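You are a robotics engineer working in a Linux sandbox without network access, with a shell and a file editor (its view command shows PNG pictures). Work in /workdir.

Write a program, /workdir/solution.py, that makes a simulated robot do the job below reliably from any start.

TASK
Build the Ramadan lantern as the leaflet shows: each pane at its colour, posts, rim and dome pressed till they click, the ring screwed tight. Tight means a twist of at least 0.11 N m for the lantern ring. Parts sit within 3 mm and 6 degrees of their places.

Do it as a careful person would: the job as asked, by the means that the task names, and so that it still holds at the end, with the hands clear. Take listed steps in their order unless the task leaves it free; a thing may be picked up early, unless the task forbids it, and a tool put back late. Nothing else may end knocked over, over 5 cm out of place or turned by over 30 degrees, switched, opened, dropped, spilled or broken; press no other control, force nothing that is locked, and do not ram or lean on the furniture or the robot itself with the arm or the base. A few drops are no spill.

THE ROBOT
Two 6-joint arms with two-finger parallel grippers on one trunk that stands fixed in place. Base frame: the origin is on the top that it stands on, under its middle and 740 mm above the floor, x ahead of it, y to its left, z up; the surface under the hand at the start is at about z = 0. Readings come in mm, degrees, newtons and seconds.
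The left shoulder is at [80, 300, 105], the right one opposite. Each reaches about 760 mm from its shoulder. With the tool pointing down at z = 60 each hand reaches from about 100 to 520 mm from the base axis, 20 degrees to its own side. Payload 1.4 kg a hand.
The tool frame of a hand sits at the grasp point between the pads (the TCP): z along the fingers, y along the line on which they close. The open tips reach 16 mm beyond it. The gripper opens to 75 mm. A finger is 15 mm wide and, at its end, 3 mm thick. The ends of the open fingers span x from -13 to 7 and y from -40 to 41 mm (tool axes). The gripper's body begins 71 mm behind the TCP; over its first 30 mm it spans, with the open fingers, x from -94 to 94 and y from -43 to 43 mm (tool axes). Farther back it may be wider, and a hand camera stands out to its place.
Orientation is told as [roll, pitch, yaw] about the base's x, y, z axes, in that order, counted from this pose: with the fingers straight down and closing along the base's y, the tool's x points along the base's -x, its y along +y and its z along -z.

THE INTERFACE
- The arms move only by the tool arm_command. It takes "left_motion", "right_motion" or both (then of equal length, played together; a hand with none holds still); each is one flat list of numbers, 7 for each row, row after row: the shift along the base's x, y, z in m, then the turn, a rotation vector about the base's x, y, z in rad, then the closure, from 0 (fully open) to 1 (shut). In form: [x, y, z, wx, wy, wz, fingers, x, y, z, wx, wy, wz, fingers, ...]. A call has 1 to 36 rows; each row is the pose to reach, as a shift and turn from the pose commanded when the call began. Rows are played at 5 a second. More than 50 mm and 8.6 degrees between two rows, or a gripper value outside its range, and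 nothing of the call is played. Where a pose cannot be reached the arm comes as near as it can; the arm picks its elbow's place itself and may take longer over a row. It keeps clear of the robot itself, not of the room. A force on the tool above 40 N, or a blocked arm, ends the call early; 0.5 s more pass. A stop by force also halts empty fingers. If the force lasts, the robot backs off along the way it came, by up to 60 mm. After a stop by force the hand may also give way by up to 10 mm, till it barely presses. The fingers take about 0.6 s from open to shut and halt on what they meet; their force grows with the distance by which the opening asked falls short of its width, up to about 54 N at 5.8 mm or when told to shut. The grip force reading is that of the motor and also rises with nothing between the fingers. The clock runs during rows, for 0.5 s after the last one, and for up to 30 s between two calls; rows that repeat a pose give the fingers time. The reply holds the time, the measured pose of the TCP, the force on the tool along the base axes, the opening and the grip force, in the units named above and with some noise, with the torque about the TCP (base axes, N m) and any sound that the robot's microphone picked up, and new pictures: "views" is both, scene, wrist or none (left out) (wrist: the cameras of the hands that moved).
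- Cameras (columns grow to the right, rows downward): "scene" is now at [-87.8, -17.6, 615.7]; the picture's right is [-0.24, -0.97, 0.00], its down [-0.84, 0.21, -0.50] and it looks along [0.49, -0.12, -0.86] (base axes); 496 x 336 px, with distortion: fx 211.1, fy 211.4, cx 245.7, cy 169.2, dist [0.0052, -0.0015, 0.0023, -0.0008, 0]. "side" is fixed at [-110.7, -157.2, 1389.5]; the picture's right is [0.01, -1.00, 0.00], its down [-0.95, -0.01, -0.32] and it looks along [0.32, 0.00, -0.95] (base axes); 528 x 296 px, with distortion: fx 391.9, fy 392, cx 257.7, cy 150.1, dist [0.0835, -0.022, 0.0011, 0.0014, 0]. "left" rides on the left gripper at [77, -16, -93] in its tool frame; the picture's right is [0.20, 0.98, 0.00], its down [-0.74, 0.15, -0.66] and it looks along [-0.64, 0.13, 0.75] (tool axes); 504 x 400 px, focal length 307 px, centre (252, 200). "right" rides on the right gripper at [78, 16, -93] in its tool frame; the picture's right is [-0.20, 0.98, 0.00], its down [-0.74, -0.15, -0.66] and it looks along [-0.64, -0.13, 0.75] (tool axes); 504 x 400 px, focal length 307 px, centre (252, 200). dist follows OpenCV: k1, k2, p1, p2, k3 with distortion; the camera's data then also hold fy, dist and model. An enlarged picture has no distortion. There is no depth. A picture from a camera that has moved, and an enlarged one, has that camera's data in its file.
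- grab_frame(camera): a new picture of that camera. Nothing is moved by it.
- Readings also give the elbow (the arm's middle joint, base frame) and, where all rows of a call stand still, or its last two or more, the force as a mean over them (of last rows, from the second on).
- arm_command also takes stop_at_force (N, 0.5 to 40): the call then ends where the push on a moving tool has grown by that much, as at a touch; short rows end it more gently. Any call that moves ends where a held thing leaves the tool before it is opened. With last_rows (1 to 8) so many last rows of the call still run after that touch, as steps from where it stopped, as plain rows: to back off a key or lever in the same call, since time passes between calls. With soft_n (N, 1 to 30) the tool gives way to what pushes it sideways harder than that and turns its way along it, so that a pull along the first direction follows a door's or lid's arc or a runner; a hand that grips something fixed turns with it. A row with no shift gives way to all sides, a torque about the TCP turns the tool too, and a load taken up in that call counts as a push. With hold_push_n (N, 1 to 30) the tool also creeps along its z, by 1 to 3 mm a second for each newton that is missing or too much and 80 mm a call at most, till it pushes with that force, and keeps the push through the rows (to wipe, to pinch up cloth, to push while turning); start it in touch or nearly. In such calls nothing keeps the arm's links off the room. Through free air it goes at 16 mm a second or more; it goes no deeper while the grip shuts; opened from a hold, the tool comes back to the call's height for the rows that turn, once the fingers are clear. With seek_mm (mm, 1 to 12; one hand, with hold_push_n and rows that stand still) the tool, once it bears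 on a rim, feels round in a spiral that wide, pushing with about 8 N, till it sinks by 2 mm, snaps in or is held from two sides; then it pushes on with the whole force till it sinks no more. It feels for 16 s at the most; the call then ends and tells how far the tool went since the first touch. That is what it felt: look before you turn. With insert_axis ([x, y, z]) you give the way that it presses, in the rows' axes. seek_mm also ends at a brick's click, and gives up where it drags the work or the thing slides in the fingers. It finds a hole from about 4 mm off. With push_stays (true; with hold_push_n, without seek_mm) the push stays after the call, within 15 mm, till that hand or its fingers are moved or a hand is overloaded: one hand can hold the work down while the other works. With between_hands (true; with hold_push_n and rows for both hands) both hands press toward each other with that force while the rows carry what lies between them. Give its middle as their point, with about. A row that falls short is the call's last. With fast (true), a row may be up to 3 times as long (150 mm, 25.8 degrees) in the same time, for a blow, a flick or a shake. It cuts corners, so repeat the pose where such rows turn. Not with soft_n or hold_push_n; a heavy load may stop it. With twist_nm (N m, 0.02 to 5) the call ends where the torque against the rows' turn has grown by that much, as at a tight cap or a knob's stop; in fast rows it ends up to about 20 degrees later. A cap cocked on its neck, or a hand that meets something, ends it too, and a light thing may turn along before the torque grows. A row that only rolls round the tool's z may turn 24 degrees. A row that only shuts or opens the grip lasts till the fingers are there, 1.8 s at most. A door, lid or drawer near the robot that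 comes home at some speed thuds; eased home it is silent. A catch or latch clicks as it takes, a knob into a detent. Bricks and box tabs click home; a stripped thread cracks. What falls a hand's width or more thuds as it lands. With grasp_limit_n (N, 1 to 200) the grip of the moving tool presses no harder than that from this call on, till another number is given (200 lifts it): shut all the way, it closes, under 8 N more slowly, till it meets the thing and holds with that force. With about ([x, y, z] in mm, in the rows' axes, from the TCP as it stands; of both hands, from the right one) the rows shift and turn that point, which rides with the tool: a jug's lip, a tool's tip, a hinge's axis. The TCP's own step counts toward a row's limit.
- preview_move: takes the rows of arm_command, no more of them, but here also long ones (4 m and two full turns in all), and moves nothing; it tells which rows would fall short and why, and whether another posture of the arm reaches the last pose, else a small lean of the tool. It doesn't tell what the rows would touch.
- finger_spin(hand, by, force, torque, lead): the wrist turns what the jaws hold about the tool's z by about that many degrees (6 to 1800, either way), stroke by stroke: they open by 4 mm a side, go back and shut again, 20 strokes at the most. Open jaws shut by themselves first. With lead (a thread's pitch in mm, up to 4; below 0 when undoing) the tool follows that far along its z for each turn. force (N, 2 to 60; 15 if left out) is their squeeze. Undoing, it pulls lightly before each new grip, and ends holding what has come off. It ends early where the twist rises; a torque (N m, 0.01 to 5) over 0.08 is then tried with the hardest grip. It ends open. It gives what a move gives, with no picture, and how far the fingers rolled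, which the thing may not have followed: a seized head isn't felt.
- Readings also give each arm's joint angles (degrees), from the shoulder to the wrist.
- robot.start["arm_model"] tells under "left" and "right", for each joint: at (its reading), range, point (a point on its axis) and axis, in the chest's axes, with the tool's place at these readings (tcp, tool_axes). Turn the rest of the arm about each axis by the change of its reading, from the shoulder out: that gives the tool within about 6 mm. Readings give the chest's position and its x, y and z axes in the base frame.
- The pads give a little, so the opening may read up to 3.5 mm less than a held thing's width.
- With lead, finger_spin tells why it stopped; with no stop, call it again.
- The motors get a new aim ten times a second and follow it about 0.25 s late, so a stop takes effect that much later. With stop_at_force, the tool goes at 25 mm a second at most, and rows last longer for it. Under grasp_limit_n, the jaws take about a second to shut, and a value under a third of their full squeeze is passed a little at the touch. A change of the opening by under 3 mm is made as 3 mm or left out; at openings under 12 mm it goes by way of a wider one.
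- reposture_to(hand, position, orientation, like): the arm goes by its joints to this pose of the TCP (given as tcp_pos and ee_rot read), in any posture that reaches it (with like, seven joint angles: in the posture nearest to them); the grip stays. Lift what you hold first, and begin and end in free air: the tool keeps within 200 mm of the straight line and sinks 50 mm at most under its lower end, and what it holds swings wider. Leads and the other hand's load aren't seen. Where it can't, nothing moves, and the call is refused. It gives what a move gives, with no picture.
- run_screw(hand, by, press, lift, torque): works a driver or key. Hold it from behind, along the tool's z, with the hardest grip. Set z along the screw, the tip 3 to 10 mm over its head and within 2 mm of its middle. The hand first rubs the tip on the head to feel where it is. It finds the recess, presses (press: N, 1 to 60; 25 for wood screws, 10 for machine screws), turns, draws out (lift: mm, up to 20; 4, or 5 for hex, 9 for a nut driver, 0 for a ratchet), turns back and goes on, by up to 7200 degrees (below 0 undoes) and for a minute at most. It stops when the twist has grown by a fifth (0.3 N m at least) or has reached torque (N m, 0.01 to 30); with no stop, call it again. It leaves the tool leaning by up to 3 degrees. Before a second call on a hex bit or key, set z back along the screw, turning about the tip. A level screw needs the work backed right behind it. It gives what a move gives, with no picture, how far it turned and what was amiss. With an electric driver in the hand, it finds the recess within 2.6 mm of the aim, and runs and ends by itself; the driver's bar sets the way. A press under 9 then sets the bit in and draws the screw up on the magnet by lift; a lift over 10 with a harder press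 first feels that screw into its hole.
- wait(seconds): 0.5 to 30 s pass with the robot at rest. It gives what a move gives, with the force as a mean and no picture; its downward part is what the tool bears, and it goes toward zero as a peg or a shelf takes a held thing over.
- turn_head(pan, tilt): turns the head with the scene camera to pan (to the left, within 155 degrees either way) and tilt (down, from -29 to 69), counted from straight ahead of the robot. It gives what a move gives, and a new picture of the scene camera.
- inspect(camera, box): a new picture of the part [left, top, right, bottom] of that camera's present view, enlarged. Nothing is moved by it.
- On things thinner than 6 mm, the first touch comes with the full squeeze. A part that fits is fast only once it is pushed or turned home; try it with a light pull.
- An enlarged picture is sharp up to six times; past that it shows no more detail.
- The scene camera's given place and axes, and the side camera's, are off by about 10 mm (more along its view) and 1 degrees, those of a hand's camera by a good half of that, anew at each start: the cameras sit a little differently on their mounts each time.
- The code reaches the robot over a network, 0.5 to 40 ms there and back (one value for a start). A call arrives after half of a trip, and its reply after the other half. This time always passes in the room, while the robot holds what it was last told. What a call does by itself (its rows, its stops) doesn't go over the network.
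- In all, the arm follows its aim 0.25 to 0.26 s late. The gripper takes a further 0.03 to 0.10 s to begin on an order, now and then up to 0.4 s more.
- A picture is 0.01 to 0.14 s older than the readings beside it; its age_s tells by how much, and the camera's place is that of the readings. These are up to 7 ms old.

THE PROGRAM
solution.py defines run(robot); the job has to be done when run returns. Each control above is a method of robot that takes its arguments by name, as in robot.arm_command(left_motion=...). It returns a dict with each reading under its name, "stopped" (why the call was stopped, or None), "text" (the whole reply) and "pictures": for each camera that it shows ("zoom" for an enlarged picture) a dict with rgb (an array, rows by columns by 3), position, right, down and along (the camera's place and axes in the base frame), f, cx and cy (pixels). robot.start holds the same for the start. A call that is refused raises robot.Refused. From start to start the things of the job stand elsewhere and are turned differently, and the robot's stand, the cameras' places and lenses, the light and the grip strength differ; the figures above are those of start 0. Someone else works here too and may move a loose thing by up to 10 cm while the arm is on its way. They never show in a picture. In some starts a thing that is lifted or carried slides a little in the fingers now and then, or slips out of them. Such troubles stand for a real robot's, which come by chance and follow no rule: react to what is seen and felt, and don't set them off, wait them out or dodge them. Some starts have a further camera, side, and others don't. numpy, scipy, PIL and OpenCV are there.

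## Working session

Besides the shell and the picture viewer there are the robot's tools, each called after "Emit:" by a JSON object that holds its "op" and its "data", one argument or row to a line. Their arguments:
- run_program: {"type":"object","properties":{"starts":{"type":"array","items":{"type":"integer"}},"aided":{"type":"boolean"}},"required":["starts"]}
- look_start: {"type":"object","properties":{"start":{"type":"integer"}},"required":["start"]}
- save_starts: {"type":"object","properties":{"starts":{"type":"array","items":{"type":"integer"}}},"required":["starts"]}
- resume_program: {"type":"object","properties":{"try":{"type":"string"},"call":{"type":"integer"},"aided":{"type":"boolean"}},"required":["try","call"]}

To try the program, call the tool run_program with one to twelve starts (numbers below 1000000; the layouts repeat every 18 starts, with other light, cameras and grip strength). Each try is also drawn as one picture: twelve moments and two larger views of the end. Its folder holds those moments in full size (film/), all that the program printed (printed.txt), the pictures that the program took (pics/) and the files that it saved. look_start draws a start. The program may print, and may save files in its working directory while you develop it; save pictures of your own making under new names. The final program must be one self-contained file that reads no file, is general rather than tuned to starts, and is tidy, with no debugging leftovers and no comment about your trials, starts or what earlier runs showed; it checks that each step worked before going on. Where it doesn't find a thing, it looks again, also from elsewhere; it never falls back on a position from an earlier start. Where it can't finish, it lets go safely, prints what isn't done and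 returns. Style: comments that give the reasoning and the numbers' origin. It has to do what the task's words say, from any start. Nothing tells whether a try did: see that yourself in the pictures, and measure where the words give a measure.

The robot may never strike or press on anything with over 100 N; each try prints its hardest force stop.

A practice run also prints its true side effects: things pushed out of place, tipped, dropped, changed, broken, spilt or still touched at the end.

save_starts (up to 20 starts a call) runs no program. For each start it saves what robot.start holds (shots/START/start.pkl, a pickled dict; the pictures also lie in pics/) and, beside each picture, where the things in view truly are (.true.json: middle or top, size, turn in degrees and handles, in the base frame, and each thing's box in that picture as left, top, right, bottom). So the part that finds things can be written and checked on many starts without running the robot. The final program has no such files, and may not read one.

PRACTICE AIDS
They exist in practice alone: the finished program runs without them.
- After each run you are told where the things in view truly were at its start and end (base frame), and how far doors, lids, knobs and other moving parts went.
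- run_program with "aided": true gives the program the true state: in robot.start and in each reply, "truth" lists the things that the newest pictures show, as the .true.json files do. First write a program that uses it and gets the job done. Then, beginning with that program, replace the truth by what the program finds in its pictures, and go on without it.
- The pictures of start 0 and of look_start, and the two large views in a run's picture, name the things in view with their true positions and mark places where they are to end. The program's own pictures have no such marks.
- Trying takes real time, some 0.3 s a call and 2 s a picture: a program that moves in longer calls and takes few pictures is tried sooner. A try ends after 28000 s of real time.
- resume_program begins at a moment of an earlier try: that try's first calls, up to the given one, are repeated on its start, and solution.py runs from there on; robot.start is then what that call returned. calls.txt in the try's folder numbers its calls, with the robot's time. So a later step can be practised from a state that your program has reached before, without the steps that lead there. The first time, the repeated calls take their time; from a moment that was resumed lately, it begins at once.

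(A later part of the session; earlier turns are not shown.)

```bash
cd /workdir; cat dev/skills.py
```

```text
# ---------------------------------------------------------------- taking a thing

FINGERTIPS = (4, 0, TIP)        # the spot of a leaning hand that bears on what is under it


class Hold:
    """Ways to take a thing: tool poses on it, what each costs, the opening to come with and its width there.

    bear is how far below the grasp to aim where the fingertips are to rest on a shoulder of the part, and
    lead is the length of the straight way up to the grasp."""

    def __init__(self, poses, costs, opening, width, bear=0.0, lead=40.0):
        self.poses, self.costs = poses.reshape(-1, 4, 4), np.broadcast_to(costs, poses.shape[:-2]).ravel()
        self.opening, self.width, self.bear, self.lead = opening, width, bear, lead


def held_at(point, tilt, pad=(2, 0, 8)):
    """Tool poses that point along a part's x, tilted so far, and have this point of it on this spot of the pads."""
    return shifted(*point) @ ry(-np.asarray(tilt, float)) @ DOWN @ shifted(*-np.array(pad, float))


def on_axis(height, tilts, inset=4.0):
    """Grasps on a round part with the fingertips' low corners at about this height, and its axis so far in from them."""
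    return held_at((0, 0, height + inset * np.tan(np.radians(tilts))), tilts, (7 - inset, 0, TIP))


def ease(arm, poses, opening, ignore):
    """How comfortably the empty arm takes each of these tool poses: joint range to spare plus room.

    Other things being equal, the wrist is best left unrolled, and the arm away from where it has balked."""
    postures = ik(arm.hand, poses)
    spare = arm.margin(postures)
    score = np.full(spare.shape, -np.inf)
    if np.any(spare > 2):
        room = clearance(arm, postures[spare > 2], opening, ignore, loaded=False, alone=True, enough=12.0)
        score[spare > 2] = np.where(room > 0, np.minimum(spare[spare > 2], 14) + room, -np.inf)
    balks = np.sum(np.linalg.norm(postures[..., None, :] - arm.balked, axis=-1) < 15, -1)
    return score - 0.03 * np.abs(postures[..., 5]) - 10 * balks


def approach(T, distance):
    """The tool pose so far before a grasp: between straight up and straight back along the fingers."""
    away = np.asarray(Z - 0.6 * T[..., :3, 2])
    out = np.array(T)
    out[..., :3, 3] += distance * away / np.linalg.norm(away, axis=-1, keepdims=True)
    return out


def ease_at(arm, poses, opening, ignore, height=30.0):
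    """The same for a whole visit to each of these grasps: coming up to it, and moving straight up or down there."""
    score = ease(arm, poses, opening, ignore)
    for others_too in (approach(poses, 40), shifted(z=height) @ poses):
        open_yet = np.isfinite(score)
        score[open_yet] = np.minimum(score[open_yet], ease(arm, others_too[open_yet], opening, ignore))
    return score


Grasp = collections.namedtuple('Grasp', 'score arm hold tool pose', defaults=[None] * 4)


def choose_grasp(arms, part, holds, goals, hover):
    """The way to take a part with which both taking it and setting it down at one of the goals (if any) are easiest.

    It names the arm (None if no grasp will do), the hold, the tool's pose on the part and the part's pose, turned to suit."""
    best = Grasp(-np.inf)
    for arm, hold in itertools.product(arms, holds):
        score = ease_at(arm, (part.T @ part.alike)[:, None] @ hold.poses, hold.opening, [part]) - hold.costs
        usable = np.isfinite(score).any(0)
        if usable.any() and goals is not None:
            score[:, usable] += ease_at(arm, goals[:, None] @ hold.poses[usable], hold.opening, [part], hover).max(0)
        i, j = np.unravel_index(np.argmax(score), score.shape)
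        if score[i, j] > best.score:
            best = Grasp(score[i, j], arm, hold, hold.poses[j], part.T @ part.alike[i])
    return best


def take(arm, part, hold, grasp, **doubt):
    """Come up to a part, looking at it on the way, and close on it."""
    # A part in a holder is held to its place but may lean; on the table it is the other way round.
    doubt = {'shift': (4, 4, 2), 'tilt': (2, 2, 3)} if part.holder else doubt
    note('grasp', part.name, arm.hand, grasp, ik(arm.hand, part.T @ grasp))
    arm.closure = 1 - hold.opening / FULL_OPENING
    arm.travel(approach(part.T @ grasp, hold.lead))
    if not see(arm, part, search=14, **doubt):
        raise Trouble('the %s is not where it was' % part.name)
    part.maybe_upset = True
    arm.line(approach(part.T @ grasp, 14))
    see(arm, part, search=0, **doubt)
    if hold.bear:
        arm.settle(shifted(z=9) @ part.T @ grasp, (2, 0, TIP))
        arm.line(shifted(z=-hold.bear) @ part.T @ grasp, step=3, touching=True)
    else:
        arm.settle(part.T @ grasp, (2, 0, 8), 1.5, 2)
    off = sixes(inv(arm.T) @ part.T @ grasp)
    note('at grasp', off)
    lean = math.degrees(math.asin(grasp[2, 1])) * part.round
    askew = abs(lean) > 1 and arm.other.station is PARKED       # then a hard grip would prise the part against the table
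    arm.fingers(0, gently=askew)
    note('closed', arm.width, DBG['last'][arm.hand + '_gripper_force'])
    if not max(hold.width - 5.0, 1.0) < arm.width < hold.width + 2.5 + 0.3 * abs(lean):
        arm.fingers(hold.opening)
        arm.line(approach(arm.T, hold.lead))
        raise Trouble('the fingers missed the %s' % part.name)
    part.taken_from = (part.holder, part.seat)
    part.holder, part.seat, part.clicked, arm.manner, arm.planned = None, None, False, hold, grasp
    # The pads have centred the part between them and turned it flat against them.
    arm.hold(part, small(off * [1, 0, 1, 0, 1, 0]) @ inv(grasp))
    if askew:
        see_lean(arm)


def see_lean(arm):
    """Lift a round part that was taken askew, grip it hard, and see how far the pads have turned it flat."""
    part = arm.held
    arm.line(shifted(z=8) @ arm.T)
    arm.fingers(0)
    view, pads = arm.cell.look(arm.hand, apply(part.T, part.points), 22), arm.T @ shifted(2, 0, 8)
    flat = np.cross(part.T[:3, 2], unit(part.T[:3, 2] - pads[:3, 1] * (part.T[:3, 2] @ pads[:3, 1])))
    fits = [fit([view], part.model, pose(turn(share * flat), pads[:3, 3]) @ shifted(*-pads[:3, 3]) @ part.T,
                1.5, 2.5, 3, pads, others(arm.cell, part)) for share in (1.0, 0.66, 0.33, 0.0)]
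    found = max(fits, key=lambda body: body.share * body.count)
    note('lean', [(round(b.share, 2), b.count) for b in fits], found.T, view=view, items=[(part.model, found.T)])
    part.T = found.T
    arm.hold(part, inv(arm.T) @ part.T)


def grab(cell, part, holds, goals, hover, arms=None):
    """Take and lift a part so that it can be set down at one of the goals. Returns the arm, or None if no grasp will do."""
    if cell.hand_with(part):
        return cell.hand_with(part)
    arms, whole = arms or cell.arms.values(), part.holder or part
    choice = choose_grasp(arms, part, holds, goals, hover)
    if whole is part or whole.slack:
        if not look_over(choice.arm or cell.nearest_arm(part), whole):
            raise Trouble('the %s is not where it was' % whole.name)
        choice = choose_grasp(arms, part, holds, goals, hover)
    if choice.arm:
        part.T = choice.pose
        take(choice.arm, part, choice.hold, choice.tool)
        choice.arm.line(shifted(z=30) @ choice.arm.T, partly=True)
        note('lifted', choice.arm.width)
    return choice.arm


def pass_on(giver, goals, hover):
    """Hold a part upright in the air, where the other hand takes it in the usual way. Returns that hand's arm."""
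    def choice_at(posture):
        giver.station, giver.held, part.T = posture, None, fk(giver.hand, posture) @ giver.grip
        return choose_grasp([taker], part, [part.hold], goals, hover)

    part, taker, chance = giver.held, giver.other, np.random.default_rng(0)
    taker.park()
    poses = shifted(*chance.uniform((170, -250, 90), (400, 250, 240), (2000, 3)).T) @ rz(chance.uniform(0, 360, 2000))
    postures = ik(giver.hand, poses @ inv(giver.grip))
    postures = postures[giver.margin(postures) > 12]
    postures = postures[clearance(giver, postures) > 20][:40] if len(postures) else postures
    try:
        best = max(postures, key=lambda posture: choice_at(posture).score, default=None)
        if best is None or not choice_at(best).arm:
            part.poor_giver = giver
            raise Trouble('the %s cannot be passed to the other hand' % part.name)
        giver.held = part
        giver.travel(best, parking=True)
        choice = choice_at(giver.joints)
        if not choice.arm:
            raise Trouble('the other hand cannot get at the %s' % part.name)
        part.T = choice.pose
        take(taker, part, choice.hold, choice.tool, shift=6, tilt=(3, 3, 3))
    finally:
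        giver.station, giver.held = PARKED, None if taker.held else part
    giver.fingers(giver.width + 16)
    giver.line(giver.T @ shifted(z=-40))
    giver.park()
    return taker


def easiest(arm, goals, hover):
    """Of the poses that would all do for the held part, the one that the arm reaches best."""
    # Where room is scarce, a grasp that is a millimetre off may seem to lack it; then the planned one decides.
    for grasp, opening in ((inv(arm.grip), arm.width + 10), (arm.planned, arm.manner.opening)):
        score = ease_at(arm, goals @ grasp, opening, [arm.held], hover)
        if np.isfinite(score).any():
            return np.argmax(score)
    raise Trouble('the %s cannot be brought to its place as it is held' % arm.held.name)


def let_go(arm, gap=14.0, away=35.0):
    """Open the fingers by so much and draw them away."""
    part, arm.held = arm.held, None
    arm.fingers(min(arm.width + gap, FULL_OPENING))
    arm.line(approach(arm.T, away), partly=True)
    return part


# ---------------------------------------------------------------- bringing a part into the lantern

def lantern_body(cell, without=None):
    """The base with what is built into it. Panes and candle stand loosely, so nothing is measured by them."""
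    model, parts = list(cell.base.model), [part for part in cell.parts_in(cell.base) if part is not without]
    for part in parts:
        for q in part.model:
            colour = 'gold' if q.colour == 'brass' else q.colour
            model.append(Piece(colour, q.points, q.normal, q.rough or colour in COLOURS + ('wax', 'white')).placed(part.seat))
    # Were each fit drawn to the last one, what the pictures leave open would drift from look to look.
    body = Body(model, level(cell.base.anchor), (3, 3, 2), (0.6, 0.6, 1.2), blockers=others(cell, cell.base, *parts))
    return body.begin_at(cell.base.T)


def facing(camera, target):
    return angle(target - camera[:3, 3], camera[:3, :3] @ (0, -0.2, 1)) < 25


def watch(arm, target, head_will_do=True):
    """See to it that a second camera has this spot in view, past the lantern and across the holding hand's own view.

    That is the head's or the other hand's where they are, if they will do; else the other hand goes to a better place."""
    cell, other = arm.cell, arm.other
    choices = np.vstack([other.joints, other.joints, viewpoints(other, target, (190, 330), 1200, 80, (15, 75), False)])
    blockers = others(cell, arm.held) + arm_blockers(arm.hand, arm.joints, arm.width)
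    spots, own = target + np.vstack([circle(7, 2, 6), circle(7, 18, 6)]), unit((target - cell.camera(arm.hand)[:3, 3])[:2])
    cameras = other.camera(choices)
    cameras[0] = cell.camera('scene')
    sight = target - cameras[:, :3, 3]
    sight /= np.linalg.norm(sight, axis=1, keepdims=True)
    score = np.abs(sight[:, 0] * own[1] - sight[:, 1] * own[0]) - np.abs(sight[:, 2] + 0.5) \
        - 0.003 * np.linalg.norm(choices - other.joints, axis=1) + 0.02 * arms_apart(other, choices, 40.0)
    score[:2] += np.where([head_will_do, facing(cameras[1], target)], (0.5, 0.3), -9)
    shortlist = np.union1d(np.argsort(-score)[:60], [0, 1])
    shown = np.array([1 - hidden(T[:3, 3], spots, blockers).mean() for T in cameras[shortlist]])
    for best in shortlist[np.argsort(-score[shortlist] - 2.5 * shown)[:3]]:
        note('watch', best, len(choices), sight[best], score[best], shown[list(shortlist).index(best)])
        with contextlib.suppress(Trouble):
            return best < 2 or other.travel(choices[best], parking=True)


def measure(arm, part, search=0.0):
    """See the part and the lantern in the same pictures, so that no error of the arm comes between them.

    One camera tells little of a slide along its line of sight, so all three look. Returns the part's fit."""
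    cell = arm.cell
    lantern = lantern_body(cell, part)
    around = apply(cell.base.T, np.vstack([q.points for q in lantern.model if not q.rough]))
    points = np.vstack([apply(part.T, part.points), around[around[:, 2] > part.T[2, 3] - 125]])
    near = cell.look(arm.hand, points, 8 + search)
    fit_together([(near, lantern, None)], 8)
    note('lantern', lantern.x[:3], np.degrees(lantern.x[3:]), lantern.share, lantern.count, np.trace(lantern.cov[:2, :2]))
    sure, views = lantern.good(0.3, 30), []
    if sure:
        cell.put(cell.base, lantern.T, np.trace(lantern.cov[:2, :2]) < 1.0)
    for name in ['scene'] + [arm.other.hand] * facing(cell.camera(arm.other.hand), points.mean(0)):
        far, seen = cell.look(name, points, 8 + search), lantern_body(cell, part)
        fit_together([(far, seen, None)], 8)
        note('  far', name, seen.x[:3], seen.share, seen.count)
        if seen.good(0.5, 50):
            views.append((far, seen.T))
    if not sure and not views:
        note('  ', view=near, items=[(lantern.model, lantern.T, lantern.blockers)])
        raise Trouble('the lantern is not where it was')
    # A part that has slid in the fingers may also have swung about the pads, and the ring may have spun on its stud.
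    tries, pads, loose = [], arm.T @ shifted(2, 0, 8), 2.0 if search else 1.0
    turns = [a for a in (3, 6, 9, 13, 18, 24, 31) if a <= 6 + 2 * search] if part is arm.held else (20, 40, 60, 80) * part.spins
    for swing in sorted([0, *turns, *np.negative(turns)], key=abs):
        lantern = lantern_body(cell, part)
        if part is arm.held:
            body = Body(part.model, pads @ ry(swing) @ inv(pads) @ part.T, loose * np.array([1.3, 0.4, 1.3]),
                        loose * np.array([0.5, 1.3, 0.5]), pads, others(cell, part))
        else:
            body = Body(part.model, part.T @ rz(swing), (loose, loose, 3), (1.5, 1.5, 6), blockers=others(cell, part))
        sights = [(near, lantern, None), (near, body, None)]
        for far, seen in views:     # the other cameras' places are fitted too, as far as what they see tells them
            mount = Body(lantern.model, lantern.T, 4, 0.8).begin_at(lantern.T @ inv(seen) @ lantern.T)
            sights += [(far, lantern, mount), (far, body, mount)]
        fit_together(sights, search)
        tries.append((body.share * body.count * math.exp(-abs(swing) / (40 * loose) * (part is arm.held)), body, lantern))
        body.sights = sights  # DBG
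        note('held', swing, body.x[:3], np.degrees(body.x[3:]), body.share, body.count, 'rel', inv(lantern.T) @ body.T)
        if body.good(0.78 if part is arm.held else 0.6):
            break
    _, body, lantern = max(tries, key=lambda entry: entry[0])
    views = [v for v, _, m in body.sights[2::2] if not v.place(m.motion @ v.T)]  # DBG
    cell.put(cell.base, lantern.T, False)
    for v in [near] + views: note('  ', view=v, items=[(part.model, body.T, others(cell, part)), (lantern.model, lantern.T, lantern.blockers)])
    if body.good(0.3) and part is arm.held:
        part.T, arm.grip = body.T, inv(arm.T) @ body.T
    return body


def tool_for(arm, place):
    """The tool pose that has the held part at this pose on the base."""
    return arm.cell.base.T @ place @ inv(arm.grip)


def offset(arm, place):
    """Shift (mm) and turn (degrees) of the held part from this pose on the base."""
    return sixes(inv(arm.cell.base.T @ place) @ arm.T @ arm.grip)


def see_held(arm, search=0.0):
    """Measure how the held part lies over the lantern; where that is unclear, search farther for it."""
    if not measure(arm, arm.held, search).good(0.55) and not measure(arm, arm.held, search + 7).good(0.4):
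        raise Trouble('the %s is not seen in the hand' % arm.held.name)


def bring(arm, place):
    """Carry the held part to this pose on the base, and see how it lies in the hand."""
    cell = arm.cell
    cell.put(cell.base, level(cell.base.anchor))
    arm.travel(tool_for(arm, place))
    watch(arm, apply(cell.base.T @ place, (0, 0, 0)))
    see_held(arm, 6)


def hover(arm, place, point=(0, 0, 0)):
    """Bring this point of the held part to where it is at this pose on the base, going by fresh pictures."""
    arm.line(tool_for(arm, place))
    for _ in range(3):
        see_held(arm)
        miss = norm(apply(arm.held.T, point) - apply(arm.cell.base.T @ place, point))
        arm.settle(tool_for(arm, place), apply(arm.grip, point), tries=2)
        note('hover', miss, offset(arm, place))
        if miss < 3.0:
            break


# Where to try next (mm) when a part bears on the edge of its opening.
NUDGES = [(0, 0), (0, 0)] + [tuple(p[:2]) for p in circle(2.5, 0, 3)]


def pecks(arm, entry, point=(0, 0, 0), depth=4.5, likely=1.5):
    """Lower the held part into an opening, which it meets at the pose entry; where it bears, rub it round lightly.

    Yields each time that the part seems to have sunk in by likely mm, and goes on trying for as long as it is
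    asked to. The pictures tell heights to about 3 mm only, so it is for the caller to find out."""
    def sunk():
        return (apply(arm.cell.base.T @ entry, point) - apply(arm.held.T, point))[2]

    for tried, nudge in enumerate(NUDGES):
        there = shifted(*nudge) @ entry
        if tried == 1:      # the head looks down steeply, and sees little of gold on gold
            watch(arm, apply(arm.cell.base.T @ entry, point), head_will_do=False)
        hover(arm, shifted(z=3) @ there, point)
        for radius in (0, 1.6, 3.2):
            way = [*circle(radius, -depth, 8), (radius, 0, -depth)] * (radius > 0) + [(0, 0, -depth)]
            arm.line(*[tool_for(arm, shifted(*p) @ there) for p in way], step=2, touching=True)
            note('rub' if radius else 'peck', radius or nudge, sunk(), offset(arm, entry), arm.force)
            if (reached := sunk()) > likely:
                yield
            if reached > likely + 2 or sunk() > depth + 1:
                break
        arm.line(shifted(z=max(4 + sunk(), 2)) @ arm.T, step=3, touching=True)
    raise Trouble('the %s finds no way into its place' % arm.held.name)


def downward(arm, force, point=(0, 0, 0)):
    """The joint torques that push this point of the held part, or of the empty tool, straight down with so many newtons."""
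    return arm.torques(np.r_[-force * Z, 0, 0, 0], apply(arm.grip, point) if arm.held else point)


def press(arm, seat, forces, point=(0, 0, 0)):
    """Press the held part straight down at this point of it, harder and harder, until it clicks.

    With nothing under it the soft arm would dive by 2 to 4 mm for each newton, and a post that stands on the tip
    of its pin would shoot out of the fingers. So the first push is light, and before a hard one the part has to be
    seen close over its seat."""
    def seated():
        off = offset(arm, seat)
        return norm(off[:2]) < 5 and -4 < off[2] < (3.2 if force > 14 else 5.6)

    for force in (4, *forces):
        if force > 14 or force > 4 and not seated():        # the hand may have slid while the part has stayed
            measure(arm, arm.held)
        if force > 4 and not seated():
            break
        arm.line(shifted(z=-max(offset(arm, seat)[2], 0) - 1) @ arm.T, step=1, push=downward(arm, force, point), touching=True)
        note('press', force, arm.held.clicked, offset(arm, seat), arm.force, arm.width)
        if arm.held.clicked:
            break
    # Some push is left on, or the arm's spring-back might pull the part off again.
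    arm.relax(push=downward(arm, 2.5 * (offset(arm, seat)[2] > -8), point))
    return arm.held.clicked


def lower(arm, seat, beyond):
    """Let a loosely fitting part down to its seat; the command goes so far beyond it. Tells whether it got there."""
    arm.line(tool_for(arm, shifted(z=-beyond) @ seat), step=2, touching=True)
    note('lowered', offset(arm, seat), arm.force)
    return offset(arm, seat)[2] < 5.5


def check_seat(arm, part, search=0.0):
    """See whether a part that is not held sits at the seat that it was brought to, and note that or where else it is.

    Tells whether it was seen."""
    cell, seat = arm.cell, part.seat
    part.holder, part.T = None, cell.base.T @ seat
    found = measure(arm, part, search)
    off = sixes(inv(cell.base.T @ seat) @ found.T)
    note('LEFT', part.name, off, found.share, found.count)
    if found.good(0.3) and norm(off[:3] * (1, 1, 0.7)) < 4.5 and norm(off[3:5]) < 6 and (part.clicked or not part.clicks):
        cell.set_in(part, cell.base, seat @ rz(off[5] * part.spins))
    elif found.good(0.5):
        part.T = found.T
    return found.good(0.5) or part.holder is cell.base


def confirm(arm, part):
    check_seat(arm, part)
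    if part.holder is None:
        fault = 'has not clicked' if part.clicks and not part.clicked else 'is not seen in its place'
        raise Trouble('the %s %s' % (part.name, fault))


def leave(arm, gap):
    """Let go of the part and see that it sits in its place."""
    confirm(arm, let_go(arm, gap))
```

```bash
cd /workdir; cat dev/arm.py; cat dev/body.py
```

```text
# ---------------------------------------------------------------- driving a soft arm
# Both figures were read off the arm: the stiffness from how far it trails under a known push, the
# friction from how far a command has to reverse before a joint follows.

STIFFNESS = np.array([80.0, 80, 80, 10, 10, 10])        # N m per rad
FRICTION = np.array([0.3, 0.5, 0.55, 0.45, 0.42, 0.35])     # degrees
# What is wrong with an arm's readings, as first guess and spread: each joint's offset and play
# (degrees), its flex (degrees per N m), and the camera's seat (mm, degrees).
ERRORS = np.r_[[0.0] * 6, [0.13] * 6, [0, 0.07, 0.03, 0.4, 0.6, 0], [0.0] * 6]
SPREAD = np.r_[[1.5] * 3, [3.0] * 3, [0.08] * 6, [0.01, 0.04, 0.04, 0.2, 0.2, 0.2], [6.0] * 3, [1.0] * 3]
MASSES = ((1, 1.2, (0, 0, 170)), (2, 0.9, (-50, 0, 140)), (3, 0.45, (0, 0, 60)), (5, 0.9, (-35, 0, -110)))


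def torques(hand, q, link, point, force):
    """The torque (N m) at each joint from a force (N) on a point of this link."""
    frames = links(hand, q)
    at = frames[link] @ np.r_[point, 1.0]
    return np.stack([np.sum(f[..., :3, axis] * np.cross(at[..., :3] - f[..., :3, 3], force), -1) * (j <= link)
                     for j, (f, axis) in enumerate(zip(frames[:5] + frames[4:5], (2, 1, 1, 1, 0, 2)))], -1) / 1000


def weight_torques(hand, q):
    return sum(torques(hand, q, link, point, -9.81 * mass * Z) for link, mass, point in MASSES)


def misreading(errors, lag, load):
    """True minus read joint angles; lag (-1 to 1) tells to which side each joint's play is taken up."""
    return errors[:6] - errors[6:12] * lag + errors[12:18] * load


def camera_pose(pic):
    return pose(Rot.from_matrix(np.array([pic['right'], pic['down'], pic['along']]).T).as_matrix(), pic['position'])


class Arm:
    """One arm. All poses and joint angles that go in or come out are true ones, not readings."""

    def __init__(self, cell, hand):
        self.cell, self.hand, self.other = cell, hand, None
        self.errors, self.slack = ERRORS.copy(), 20.0
        self.lag, self.side, self.sag, self.free_sag = np.zeros((4, 6))
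        self.closure, self.push, self.shoulder = 0.0, np.zeros(6), np.array([60, 300 * SIDE[hand], 0])
        self.held = self.grip = self.held_width = None      # what it holds, the pose of that in the tool, the opening
        self.manner = self.planned = None       # the kind of grasp that it holds it with, and the grasp as it was meant
        self.station = PARKED       # the posture in which it waits while the other arm works
        self.balked = np.zeros((0, 6))      # postures beyond which it would not go
        self.take(cell.robot.start)
        self.aim = fk(hand, self.q)
        self.mount = inv(self.aim) @ camera_pose(cell.robot.start['pictures'][hand])

    def take(self, reply):
        roll, pitch, yaw = reply[self.hand + '_ee_rot']
        self.q = ik(self.hand, shifted(*reply[self.hand + '_tcp_pos']) @ rz(yaw) @ ry(pitch) @ rx(roll) @ DOWN)
        self.width = float(reply[self.hand + '_width'])
        self.force, self.torque = (np.array(reply.get(self.hand + key, np.zeros(3)), float)
                                   for key in ('_contact_force', '_ft_torque'))

    @property
    def joints(self):
        return self.q + misreading(self.errors, self.lag, weight_torques(self.hand, self.q) - self.push)

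    @property
    def T(self):
        return fk(self.hand, self.joints)

    def camera(self, joints, errors=None):
        return fk(self.hand, joints) @ self.mount @ small((self.errors if errors is None else errors)[18:])

    def margin(self, joints):
        return margin(joints - self.errors[:6])

    def hold(self, thing, grip):
        self.held, self.grip, self.held_width = thing, grip, self.width

    def load(self):
        return np.c_[apply(self.grip, self.held.skin), np.zeros(len(self.held.skin))] if self.held else None

    def balls(self, joints):
        centres, radii = arm_balls(self.hand, joints, self.width, self.load())
        return centres[0], radii + self.slack

    def torques(self, wrench, point=(0, 0, 0)):
        """The joint torques that put this force (N) and moment (N m), in base axes, on a point of the tool."""
        force, moment = np.asarray(wrench[:3], float), np.asarray(wrench[3:], float)
        moment = moment + np.cross(self.T[:3, :3] @ point, force) / 1000
        return np.r_[force / 1000, moment] @ jacobian(self.hand, self.joints)

    def wrench(self, point=(0, 0, 0)):
        """The force and moment that the joints' springs now put on a point of the tool, beyond their friction."""
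        lead = ik(self.hand, self.aim) - self.q - self.sag - FRICTION * self.side
        return np.linalg.solve(np.array([self.torques(w, point) for w in np.eye(6)]).T, np.radians(lead) * STIFFNESS)

    def relax(self, rows=4, push=np.zeros(6)):
        """Take the push off, or down to this one, where the tool stands."""
        self.follow([self.joints] * rows, push=np.linspace(self.push, push, rows + 1)[1:], touching=True)

    def command(self, motion, **options):
        """Send rows to the arm. Returns None, or why they fell short."""
        reply = self.cell.call('arm_command', **{self.hand + '_motion': motion}, **options)
        if reply['stopped'] or 'out of reach' in reply['text']:
            # The command has been cut back to somewhere unknown. The force reading tells how far it leads.
            lead = np.degrees(self.torques(-np.r_[self.force, self.torque]) / STIFFNESS) * (not reply['stopped'])
            self.aim, self.push = fk(self.hand, self.q + lead), np.zeros(6)
            return reply['stopped'] or 'out of reach'
        return 'it leant on something' if 'leant on' in reply['text'] else None

    def follow(self, path, push=0.0, rest=2, touching=False, leeway=0.8, **options):
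        """Play a path of postures, one to a row.

        The command runs ahead of each joint by its friction and by the sag that was last seen in free air.
        push holds joint torques to exert, for all rows or for each: it is asked for as a lead on the springs."""
        path = np.atleast_2d(path)
        push = np.broadcast_to(push, path.shape)
        sides = [self.side]
        for step in np.diff(np.vstack([self.joints, path]), axis=0):
            sides.append(np.clip(sides[-1] + step / 0.08, -1, 1))
        sides = np.array(sides[1:])
        reads = path - misreading(self.errors, sides, weight_torques(self.hand, path) - push)
        orders = reads + FRICTION * sides + self.sag + np.degrees(push / STIFFNESS)
        orders = np.clip(orders, LIMITS[:, 0] + 0.5, LIMITS[:, 1] - 0.5)
        rows = [ik(self.hand, self.aim)]
        for order in orders:
            parts = int(stride(self.hand, np.array([rows[-1], order]))[0] / 40) + 1
            rows += list(np.linspace(rows[-1], order, parts + 1)[1:])
        rows = fk(self.hand, np.array(rows[1:] + rows[-1:] * rest))
        before = self.q
        for batch in np.array_split(rows, math.ceil(len(rows) / 36)):
            motion = [float(x) for T in batch for x in
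                      (*(T[:3, 3] - self.aim[:3, 3]) / 1000, *turn_between(self.aim, T), self.closure)]
            self.aim = batch[-1]
            why = self.command(motion, **options)
            if why:
                if why == 'out of reach' or 'leant' in why or 'blocked' in why and not touching:
                    self.balked = np.vstack([self.balked, self.joints])
                raise Stopped('the %s arm fell short: %s' % (self.hand, why))
        # The motors went along the plan, bent so that it ends where they were read; the play trails them.
        went = reads + (self.q - reads[-1]) * np.linspace(0, 1, len(reads) + 1)[1:, None]
        for step in np.diff(np.vstack([before, went]), axis=0):
            self.lag = np.clip(self.lag + step / np.maximum(self.errors[6:12], 0.03), -1, 1)
        self.side, self.push = sides[-1], push[-1]
        if not touching:
            self.sag = np.clip(orders[-1] - self.q - FRICTION * self.side, self.free_sag - leeway, self.free_sag + leeway)

    def travel(self, goal, parking=False):
        """Go to a posture or pose by a free way, slowly where it is tight and at the way's corners."""
        goal = goal if goal.ndim == 1 else ik(self.hand, goal)
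        if self.margin(goal) < 0:
            raise Trouble('the %s arm cannot reach its goal' % self.hand)
        if arms_apart(self, np.linspace(self.joints, goal, 8)[1:]).min() < 25 and not parking:
            self.other.park()
        way, path = route(self, goal), []
        for a, b in zip(way, way[1:]):
            postures, along = leg(self.hand, a, b, 6.0)
            speed = np.minimum(0.6 * clearance(self, postures), 0.7 * np.minimum(along, along[-1] - along))
            rows = np.r_[0, np.cumsum(np.diff(along) / np.clip(speed[1:] + 5, 6, 36))]
            share = np.interp(np.linspace(0, rows[-1], int(rows[-1]) + 2)[1:], rows, np.linspace(0, 1, len(rows)))
            path += list(a + share[:, None] * (b - a))
        self.follow(path, leeway=2.0)
        # The joints sag by a degree at most. Any more means that the robot has shifted its command.
        self.sag = self.free_sag = np.clip(self.sag, -1, 1)
        self.aim = fk(self.hand, self.q + FRICTION * self.side + self.sag)

    def park(self):
        if np.abs(self.joints - self.station).max() > 6:
            self.travel(self.station, parking=True)

    def line(self, *goals, step=5.0, push=0.0, partly=False, **options):
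        """Move the tool straight from pose to pose, so many mm to a row, while the push changes evenly.

        If partly, it will do to go as far as the joints and the walls allow."""
        poses = [self.T]
        for goal in goals:
            start = poses[-1]
            shift, spin = goal[:3, 3] - start[:3, 3], turn_between(start, goal)
            n = int(max(norm(shift), 100 * norm(spin)) / step) + 1
            poses += [pose(turn(spin * k / n) @ start[:3, :3], start[:3, 3] + shift * k / n) for k in range(1, n + 1)]
        path = ik(self.hand, np.array(poses))
        gaps, spare = wall_gaps(self, path), self.margin(path)
        in_range = spare[1:] > np.clip(spare[0] - 1, -2, 2 if partly else -2)
        off_walls = gaps[1:] > min(gaps[0] - 1, -6)     # the balls that stand for the elbow reach some 13 mm beyond it
        free = np.logical_and.accumulate(in_range & off_walls)
        if not free[0 if partly else -1]:
            raise Trouble('the %s arm cannot follow a straight line there' % self.hand)
        path = path[1:][free]
        self.follow(path, np.linspace(self.push, np.broadcast_to(push, 6), len(path) + 1)[1:], **options)

    def settle(self, goal, point=(0, 0, 0), within=0.8, tries=3):
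        """Correct in free air until this point of the tool is where the goal pose has it."""
        for k in range(tries):
            if norm(apply(self.T, point) - apply(goal, point)) < within:
                break
            self.line(goal, leeway=0.8 + 0.5 * k)       # it may have to push a loose pane aside

    def fingers(self, opening, gently=False):
        """Set the opening (mm; 0 squeezes, with 15 N if gently) while the arm's command stays as it is."""
        self.closure = float(np.clip(1 - opening / FULL_OPENING, 0, 1))
        self.command([0.0] * 6 + [self.closure], grasp_limit_n=15 if gently else 200)       # such a row waits for the fingers


# ---------------------------------------------------------------- the robot's own shape
# Measured in its pictures, in tool axes. A finger is a right-angled plate: its straight edge faces the
# camera at x = 7, its end is 12 mm wide at z = 16, and its far edge slopes away at about 45 degrees.

TIP = 16.0
FULL_OPENING = 75.0
PARKED = np.array([0, -22, 62, 80, 0, 0.0])     # the hand high up, out of the other's way and of the head's sight of the table
CAMERA = {'left': np.array([77.0, -16.0, -93.0]), 'right': np.array([78.0, 16.0, -93.0])}


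@functools.lru_cache(200)
def hand_model(opening):
    end = [(7, 0, TIP), (7, 2.8, TIP), (-4.6, 0, TIP), (-4.6, 2, TIP)]
    pad = [(7, 0, -7.7), (7, 6.85, -7.7), (-20.6, 0, -3), (-20.6, 2, -3)]
    neck = [(7, 2.4, -30), (7, 14, -30), (-46, 2.4, -30), (-46, 3, -30)]
    root = [(7, 3, -52), (7, 34, -52), (-92, 3, -42), (-92, 20, -52)]
    model = [Piece('dark', [(x, side * (y + opening / 2 + 0.1), z) for x, y, z in points], rough=rough)
             for side in (1, -1) for points, rough in ((end + pad, False), (pad + neck, False), (neck + root, True))]
    return model + [Piece('dark', block((-95, 12), (-43, 43), (-85, -48)), rough=True)]


# The rest of the arm as boxes for the pictures, and as balls (x, y, z, radius) for keeping clear.
LINK_BOXES = [[Piece(None, block(*size), rough=True) for size in sizes] for sizes in (
    [((-40, 42), (-46, 46), (-105, 28))],
    [((-30, 30), (-42, 42), (-20, UPPER + 40))],
    [((-105, 40), (-58, 58), (-45, 90)), ((-100, -20), (-42, 42), (0, FORE + 40))],
    [((-82, 35), (-38, 38), (-30, 112))],
    [],
    [((-76, -12), (-32, 32), (-190, -85))])]
LINK_BALLS = [np.array(balls, float) for balls in (
    [(0, 0, -60, 58), (10, 0, 0, 60)],
    [(0, 0, z, 42) for z in (55, 110, 165, 215)],
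    [(0, 0, 0, 58), (-55, 0, 35, 56)] + [(-60, 0, z, 42) for z in (95, 145, 195, 245)],
    [(-54, 0, 30, 37), (-58, 0, 76, 39), (-10, 0, 50, 38)])]
TRUNK_BALLS, ARM_BALLS = sum(map(len, LINK_BALLS[:2])), sum(map(len, LINK_BALLS))
ELBOW_BALLS = TRUNK_BALLS + 3


@functools.lru_cache(200)
def hand_balls(hand, opening):
    """The hand as balls, the camera first."""
    balls = []
    for z, thick, far in ((14.5, 3, -6), (10, 3.8, -10), (4.5, 4.8, -15), (-2, 6, -21), (-10, 8, -28),
                          (-20, 11, -37), (-31, 15, -52), (-44, 24, -92)):
        r = thick / 2
        balls += [(x, side * (opening / 2 + r), z, r) for x in np.linspace(7 - r, far + r, 5) for side in (1, -1)]
    balls += [(x, y, -68, 17) for x in (-78, -54, -30, -5) for y in (-26, 0, 26)]
    balls += [(x, y, -55, 5) for x in (-90, -66, -42, -18, 7) for y in (-38, 38)]
    balls += [(x, y, -55, 5) for x in (-90, 7) for y in (-19, 0, 19)]
    balls += [(x, side * (opening / 2 + 16), -62, 12) for x in (-80, -42, -5) for side in (1, -1)]
    balls += [(-44, 0, z, 32) for z in (-105, -135, -165)]
    y = CAMERA[hand][1]
    return np.array([(85, y, -102, 24), (55, y, -107, 13), (30, y / 2, -110, 13), (5, y / 4, -112, 13)] + balls)


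def arm_blockers(hand, q, opening):
    frames = links(hand, q)
    return list(zip(LINK_BOXES, frames)) + [(hand_model(round(opening)), frames[5])]


def arm_balls(hand, q, opening, load=None):
    """Centres (postures x balls x 3) and radii of the arm, the hand and, last, what it holds."""
    frames = links(hand, np.atleast_2d(q))
    tool = hand_balls(hand, round(opening))
    sets = LINK_BALLS + [tool if load is None else np.vstack([tool, load])]
    centres = [b[:, :3] @ np.swapaxes(T[:, :3, :3], 1, 2) + T[:, None, :3, 3]
               for b, T in zip(sets, frames[:4] + frames[5:])]
    return np.concatenate(centres, 1), np.concatenate([b[:, 3] for b in sets])
```

```bash
cd /workdir; ls runs/063_start1099; cat runs/063_start1099/printed.txt; sed -n 610,675p runs/063_start1099/calls.txt | cut -c1-220
```

```text
calls.txt
film
film.png
pics
printed.txt
solution.py
rim: the rim is not where it was
post: the left arm cannot follow a straight line there
post: the left arm fell short: stopped in row 20 (left hand): the held thing left the tool; the commanded pose is now the measured one
post: the post is nowhere to be seen
post: the post is nowhere to be seen
post: the post is nowhere to be seen
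post: the post is nowhere to be seen
post: the post is nowhere to be seen
post: the post is nowhere to be seen
Giving up: no success with the post in 8 tries. Not done: post, rim, dome, crown, ring, the clicks, tightening the ring.
610 855.4 s arm_command
611 857.1 s arm_command
612 858.0 s arm_command
613 860.4 s arm_command
614 864.9 s arm_command
615 872.9 s arm_command
616 873.3 s inspect
617 873.5 s inspect
618 875.6 s arm_command
619 875.7 s inspect
620 875.8 s inspect
621 877.4 s arm_command
622 878.5 s arm_command
623 880.2 s arm_command
624 882.6 s arm_command
625 884.9 s arm_command
626 884.9 s inspect
627 885.1 s inspect
628 887.2 s arm_command
629 890.8 s arm_command
630 893.1 s arm_command
631 895.4 s arm_command
632 895.5 s inspect
633 895.6 s inspect
634 897.8 s arm_command
635 902.7 s arm_command
636 904.8 s arm_command
637 904.9 s inspect
638 905.0 s inspect
639 907.8 s arm_command
640 907.8 s inspect
641 907.9 s inspect
642 910.0 s arm_command
643 911.4 s arm_command
644 917.0 s arm_command
645 918.1 s arm_command
646 918.1 s inspect
647 918.3 s inspect
648 918.4 s inspect
649 922.0 s arm_command
650 923.1 s arm_command
651 923.1 s inspect
652 923.3 s inspect
653 923.5 s inspect
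654 925.2 s arm_command
655 926.3 s arm_command
656 928.1 s arm_command
657 930.4 s arm_command
658 930.4 s inspect
659 930.6 s inspect
660 930.7 s inspect
661 933.0 s arm_command
662 936.1 s arm_command
663 938.3 s arm_command
664 942.9 s arm_command
665 943.9 s arm_command
666 946.2 s arm_command
667 950.6 s arm_command
668 956.0 s arm_command
669 956.0 s inspect
670 956.0 s inspect
671 956.0 s inspect
672 956.1 s inspect
673 956.1 s inspect
674 956.1 s inspect
675 956.2 s inspect
```

```bash
cd /workdir; cat dev/cell.py; cat dev/room.py | sed -n 95,200p
```

```text
# ---------------------------------------------------------------- the robot as a whole, and its calibration

MAST = [Piece(None, lathe([(45, 0), (45, 25)], 8), rough=True), Piece(None, block((-22, 22), (-22, 22), (0, 700)), rough=True)]


class Cell:
    """The robot, what it knows of the room, and the pictures by which it has measured its own errors."""

    def __init__(self, robot):
        self.robot, self.things = robot, [Thing('mast', MAST, shifted(-10), 5.0)]
        self.arms = {hand: Arm(self, hand) for hand in SIDE}
        self.left, self.right = self.arms.values()
        self.left.other, self.right.other = self.right, self.left
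        self.lens = dict(robot.start['pictures'])
        self.base = Thing('base', base_model(['glass'] * 6), turns=6)
        self.things.append(self.base)
        self.walls, self.racks, self.parts, self.site = [], [], [], None     # the site is where the base is to stand
        self.fitting = None     # the part that is being built in
        self.clicks = 0         # how many parts are held by a click, going by the sounds
        self.floor = 100.0      # until the table has been searched, the hands stay above anything on it
        self.head_error, self.sightings, self.marks = np.zeros(6), [], []
        self.pans = itertools.cycle((0, -12, 12))       # where the head looks at each attempt to survey the room

    def obstacles(self):
        return [t for t in self.things + self.walls if t.T is not None and t not in (self.left.held, self.right.held)]

    def nearest_arm(self, thing):
        return min(self.arms.values(), key=lambda arm: norm(thing.T[:3, 3] - arm.shoulder))

    def hand_with(self, thing):
        return next((arm for arm in self.arms.values() if arm.held is thing), None)

    def park(self):
        for arm in self.arms.values():
            arm.park()

    def parts_in(self, holder):
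        return [t for t in self.things if t.holder is holder]

    def put(self, thing, T, sure=True):
        """Note where a thing is; what stands in it goes with it."""
        thing.T, thing.anchor = T, T if sure else thing.anchor
        for part in self.parts_in(thing):
            part.T = None if T is None else T @ part.seat

    def set_in(self, part, holder, seat):
        part.holder, part.seat, part.T = holder, seat, holder.T @ seat

    def whole(self, thing):
        """The model of a thing with all that stands in it."""
        return thing.model + [q.placed(part.seat) for part in self.parts_in(thing) for q in part.model]

    def all_clicked(self):
        return self.clicks >= sum(part.clicks for part in self.parts)

    def call(self, control, **arguments):
        try:
            reply = getattr(self.robot, control)(**arguments)
        except self.robot.Refused as refusal:
            raise Trouble('%s was refused: %s' % (control, refusal))
        for arm in self.arms.values() if 'left_tcp_pos' in reply else ():
            arm.take(reply)
            if arm.held:
                arm.held.T = arm.T @ arm.grip
        heard = str(reply.get('heard'))
        self.clicks += heard.count('snap') - heard.count('pop')     # a pop is a click coming undone
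        if self.fitting and self.fitting.clicks and ('snap' in heard or 'pop' in heard):
            self.fitting.clicked = heard.rfind('snap') > heard.rfind('pop')
        return reply

    def camera(self, name):
        if name == 'scene':
            return camera_pose(self.lens[name]) @ small(self.head_error)
        return self.arms[name].camera(self.arms[name].joints)

    def look(self, name, points=None, border=8.0, box=None, grey=None):
        """A picture from this camera, enlarged (up to six times) so that it just shows the points."""
        lens = self.lens[name]
        size = np.array(lens['rgb'].shape[1::-1])
        if points is not None:
            d = apply(inv(self.camera(name)), points)
            depth = np.maximum(d[:, 2:], 30.0)
            low = np.clip((lens['f'] * (d[:, :2] - border) / depth).min(0) + (lens['cx'], lens['cy']), 0, size)
            high = np.clip((lens['f'] * (d[:, :2] + border) / depth).max(0) + (lens['cx'], lens['cy']), 0, size)
            half = size * np.clip(((high - low) / size).max(), 1 / 6, 1) / 2
            middle = np.clip((low + high) / 2, half, size - half)
            box = np.r_[middle - half, middle + half]
        box = [int(round(x)) for x in ((0, 0, *size) if box is None else box)]
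        pic = self.call('inspect', camera=name, box=box)['pictures']['zoom']
        if name != 'scene':     # the camera's place has more digits than the tool's reading
            arm = self.arms[name]
            arm.q = ik(name, camera_pose(pic) @ inv(arm.mount))
            if arm.held:
                arm.held.T = arm.T @ arm.grip
        blockers = [b for a in self.arms.values()
                    for b in arm_blockers(a.hand, a.joints, a.width)[-1 if a.hand == name else 0:]]
        view = View(pic, self.camera(name), blockers, grey)
        view.name = name
        view.readings = None if name == 'scene' else (arm.q, arm.lag, weight_torques(name, arm.q) - arm.push)
        return view

    def posed(self, name, readings, errors):
        """Where a camera was at these readings, if the robot has these errors."""
        if name == 'scene':
            return camera_pose(self.lens[name]) @ small(errors[name])
        q, lag, load = readings
        return self.arms[name].camera(q + misreading(errors[name], lag, load), errors[name])

    def sight(self, view, found, mark):
        """Keep a fitted pose for the calibration: that of a numbered flat thing, or (None) of the hand's own fingers."""
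        floor = np.r_[[0.3] * 3, [0.001] * 3]
        weights = np.linalg.cholesky(np.linalg.inv(0.3 * found.cov + np.diag(floor ** 2))).T
        self.sightings.append((view.name, view.readings, inv(view.T) @ found.T, weights, mark))

    def calibrate(self):
        """Find the errors of both arms and the head, and the marks' places, that agree best with all sightings."""
        def unpack(x):
            return {'left': x[:24], 'right': x[24:48], 'scene': x[48:54]}, x[54:].reshape(-1, 3)

        def misfit(x, sighting):
            errors, marks = unpack(x)
            name, readings, seen, weights, mark = sighting
            if mark is None:
                off = inv(self.arms[name].mount @ small(errors[name][18:]) @ seen)
            else:
                off = inv(self.posed(name, readings, errors) @ seen) @ shifted(*marks[mark][:2]) @ rz(marks[mark][2])
            return weights @ (sixes(off) * np.r_[1, 1, 1, np.radians([1, 1, 1])])

        x = np.r_[self.left.errors, self.right.errors, self.head_error, np.ravel(self.marks)]
        guess = np.r_[ERRORS, ERRORS, np.zeros(6), x[54:]]
        spread = np.r_[SPREAD, SPREAD, 8, 8, 15, 1, 1, 1, np.full(len(x) - 54, 1e3)]
        own = {'left': range(24), 'right': range(24, 48), 'scene': range(48, 54)}
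        for _ in range(3):
            H, g = np.diag(spread ** -2.0), (guess - x) / spread ** 2
            for sighting in self.sightings:
                mark = sighting[-1]
                used = [*own[sighting[0]], *([] if mark is None else range(54 + 3 * mark, 57 + 3 * mark))]
                r = misfit(x, sighting)
                J = np.array([misfit(x + 1e-3 * np.eye(len(x))[k], sighting) - r for k in used]).T / 1e-3
                trust = 1 / (1 + r @ r / 100) if len(self.sightings) > 8 else 1.0
                H[np.ix_(used, used)] += trust * J.T @ J
                g[used] -= trust * J.T @ r
            x = x + np.linalg.solve(H, g)
        errors, marks = unpack(x)
        self.left.errors, self.right.errors, self.head_error, self.marks = *errors.values(), list(marks)


def measure_fingers(cell, arm):
    """See where the open fingers are in the hand's own camera, which ties that camera to the fingertips."""
    view = cell.look(arm.hand, box=(126, 60, 378, 260))
    view.blockers = []
    model = hand_model(round(arm.width))
    found = fit([view], model, arm.T, 6, 0.5, search=16, reach=5)
    found = fit([view], model, found.T, 3, 0.5)
    if found.good(0.7):
        cell.sight(view, found, None)
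    return found.good(0.7)


def sight_mark(cell, view, thing, guess, doubt):
    """Fit the newest mark's thing to a picture, and calibrate afresh with it. Tells whether it was seen."""
    blockers, fits = others(cell, thing), []
    # Until its arm is calibrated, a hand's camera may look more than 10 degrees past where it is read to look.
    for swing in [(0, 0, 0), *circle(7, 0, 6), *circle(13, 0, 8)][:None if doubt > 30 else 1]:
        start = view.T @ small(np.r_[0, 0, 0, swing]) @ inv(view.T) @ guess
        rough = fit([view], thing.model, start, doubt, doubt / 7, doubt, blockers=blockers, reach=7)
        fits.append(fit([view], thing.model, rough.T, 10, 3, blockers=blockers))
        if fits[-1].good(0.8, 60):
            break
    found = max(fits, key=lambda body: body.share * body.count)
    if found.good(0.6, 60):
        cell.sight(view, found, len(cell.marks) - 1)
        cell.calibrate()
        cell.put(thing, shifted(*cell.marks[-1][:2]) @ rz(cell.marks[-1][2]))
    note('calib', view.name, thing.name, found.T, found.share, found.count, cell.marks[-1], view=view, items=[(thing.model, found.T)], blockers=blockers)
    return found.good(0.6, 60)


def calibrate_arm(cell, arm, thing, count):
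    """Look at a thing from postures as unlike as possible, and learn the arm's errors as the views come in."""
    visited, seen, fresh, fingers = [arm.joints], 0, arm.slack > 0, False
    arm.closure = 0.0
    for _ in range(2 * count):
        choices = viewpoints(arm, apply(thing.T, thing.middle), (115 + thing.radius, 325 + thing.radius))
        if seen >= count or not len(choices):
            break
        unlike = cdist(choices, visited).min(1)
        visited.append(choices[np.argmax(unlike) if seen else np.argmin(np.abs(unlike - 30))])
        with contextlib.suppress(Trouble):
            arm.travel(visited[-1])
            fingers = fingers or not fresh or measure_fingers(cell, arm)
            doubt = 45.0 if fresh and seen < 3 else 20.0
            seen += sight_mark(cell, cell.look(arm.hand, apply(thing.T, thing.points), doubt), thing, thing.T, doubt)
    if fresh and (seen < 3 or not fingers):
        raise Trouble('the %s hand cannot be calibrated' % arm.hand)
    arm.slack = 0.0


def calibrate(cell, thing, count):
    """Have all three cameras look at a thing that stands flat on the table, each hand's up to so many times."""
    cell.park()
    cell.marks.append(np.r_[thing.T[:2, 3], heading(thing.T[:, 0])])
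    try:
        if sight_mark(cell, cell.look('scene', apply(thing.T, thing.points), 30), thing, thing.T, 20.0):
            for arm in cell.arms.values():
                calibrate_arm(cell, arm, thing, count)
        elif thing is cell.base:
            raise Trouble('the base is not where it was')
    except Trouble:
        # The thing may have been moved between two views, which would spoil the sums.
        cell.marks.pop()
        cell.sightings = [s for s in cell.sightings if s[-1] != len(cell.marks)]
        raise
    note('calibrated', cell.head_error, cell.left.errors[:6], cell.right.errors[:6])
    radii = radii * 1.15 + arm.slack        # the bigger a piece of the arm, the less exactly it is known
    radii[:ELBOW_BALLS] -= 0.7 * arm.slack      # but the errors of the joints add up only toward the hand
    radii[:len(LINK_BALLS[0])] = -1e3       # the shoulder stays where it is in any case
    # Where the thing to be taken is seen below the table, the arm's heights are off by that much.
    floor = min([arm.cell.floor] + [apply(t.T, t.points)[:, 2].min() for t in ignore if t.T is not None and t is not arm.held])
    gaps[:, hand] = np.minimum(gaps[:, hand], centres[:, hand, 2] - radii[hand] - floor)
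    gaps, centres, radii = gaps.ravel(), centres.reshape(-1, 3).T.copy(), np.tile(radii, count)
    for thing in arm.cell.obstacles():
        if thing not in ignore:
            thing.narrow(gaps, centres, radii)
    # With the wrist near the shoulder's axis, the robot may swing the whole arm round to reach a pose.
    return np.min([gaps.reshape(count, -1).min(1), arms_apart(arm, postures, enough, alone),
                   outreach(np.atleast_2d(postures)) - 30], 0)


def wall_gaps(arm, postures):
    """For each posture, the least gap (mm) between the arm's bare links and the walls."""
    centres, radii = arm_balls(arm.hand, postures, arm.width)
    moving = slice(len(LINK_BALLS[0]), ARM_BALLS)
    centres, radii = centres[:, moving].reshape(-1, 3).T, np.tile(radii[moving], len(postures))
    gaps = np.full(len(radii), 10.0)
    for wall in arm.cell.walls:
        wall.narrow(gaps, centres, radii)
    return gaps.reshape(len(postures), -1).min(1)


def stride(hand, postures):
    """Length of each step along these postures: that of the TCP, or of a point 300 mm from the turning axis."""
    T = fk(hand, postures)
    cos = (np.einsum('nij,nij->n', T[1:, :3, :3], T[:-1, :3, :3]) - 1) / 2
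    return np.maximum(np.linalg.norm(np.diff(T[:, :3, 3], axis=0), axis=1), 300 * np.arccos(np.clip(cos, -1, 1)))


def leg(hand, a, b, step):
    """Postures from a to b, about step mm apart, and how far along each lies."""
    length = stride(hand, np.linspace(a, b, 7)).sum()
    n = int(length / step) + 2
    return np.linspace(a, b, n), np.linspace(0, length, n)


def route(arm, goal, wanted=22.0):
    """Postures through which the arm gets to the goal, keeping the wanted gap (mm) except near its two ends.

    If the straight way in joint angles is blocked, the shortest way over a cloud of free postures is taken."""
    ends, scale = np.array([arm.joints, goal]), np.array([3, 3, 3, 2, 2, 1])
    room = np.minimum(clearance(arm, ends), wanted) - 1.5

    def blocked(a, b):
        postures, _ = leg(arm.hand, a, b, 10.0)
        away = np.abs(postures[:, None] - ends).max(2)
        return postures[clearance(arm, postures) <= np.minimum((room + 1.2 * away).min(1), wanted)]

    if not len(blocked(*ends)):
        return ends
    chance = np.random.default_rng(0)
    for count in (100, 400):
        near = fk(arm.hand, ends[np.arange(count) % 2])
        near[:, :3, 3] += chance.normal((-15, 0, 60), (35, 35, 45), (count, 3)) * chance.uniform(0.3, 1.5, (count, 1))
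        between = ends[0] + chance.uniform(0, 1, (count, 1)) * (ends[1] - ends[0]) \
            + chance.normal((0, -12, -5, -8, 0, 0), (15, 15, 15, 20, 12, 15), (count, 6))
        nodes = np.vstack([ik(arm.hand, near), between])
        nodes = nodes[arm.margin(nodes) > 3]
        nodes = np.vstack([ends, nodes[clearance(arm, nodes) > wanted + 3]])
        squares, known = cdist(nodes * scale, nodes * scale, 'sqeuclidean') + 1e-6, set()
        length = np.sqrt(squares) + 25
        for _ in range(count // 2):
            total, before = dijkstra(length, indices=0, return_predecessors=True)
            if np.isinf(total[1]):
                break
            way = [1]
            while way[0]:
                way.insert(0, before[way[0]])
            for i, j in zip(way, way[1:]):
                hits = [] if (i, j) in known else blocked(nodes[i], nodes[j])
                if len(hits):
                    # Other legs that pass close to the same posture are likely to be blocked too, so they count longer.
                    away = np.sum(((nodes - hits[len(hits) // 2]) * scale) ** 2, 1)
                    along = away[:, None] - away + squares
                    share = np.clip(along / (2 * squares), 0, 1)
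                    length += 25 * np.exp((share * along - share ** 2 * squares - away[:, None]) / min(0.4 * away.min() + 1, 500))
                    length[i, j] = length[j, i] = np.inf
                    break
                known.add((i, j))
            else:
                note('route', wanted, count, _, len(way))
                return nodes[way]
    if wanted > 8:
        return route(arm, goal, wanted / 2)
    raise Trouble('the %s arm finds no free way' % arm.hand)


def viewpoints(arm, target, distances, count=500, turns=70.0, tilts=(0, 55), alone=True):
    """Free postures in which this hand's camera has the target in the clear upper part of its picture."""
    chance = np.random.default_rng(1)
    toward = heading(target - arm.shoulder)
    T = rz(toward + chance.uniform(-turns, turns, count)) @ ry(-chance.uniform(*tilts, count)) \
        @ rx(chance.uniform(-0.3, 0.3, count) * turns) @ DOWN
    ahead = apply(arm.mount, chance.uniform(*distances, (count, 1)) * unit((0, -0.3, 1)))
    T[:, :3, 3] = target - np.einsum('nij,nj->ni', T[:, :3, :3], ahead)
    postures = ik(arm.hand, T)
    # Swung round by over 105 degrees, the arm folds up between its shoulder and the mast, where the robot cuts moves short.
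    postures = postures[(arm.margin(postures) > 5) & (np.abs(postures[:, 0]) < 105)]
    room = clearance(arm, postures, alone=alone) if len(postures) else np.zeros(0)
    return postures[room > np.clip(0.6 * room.max(initial=0), 2, 12)]
```

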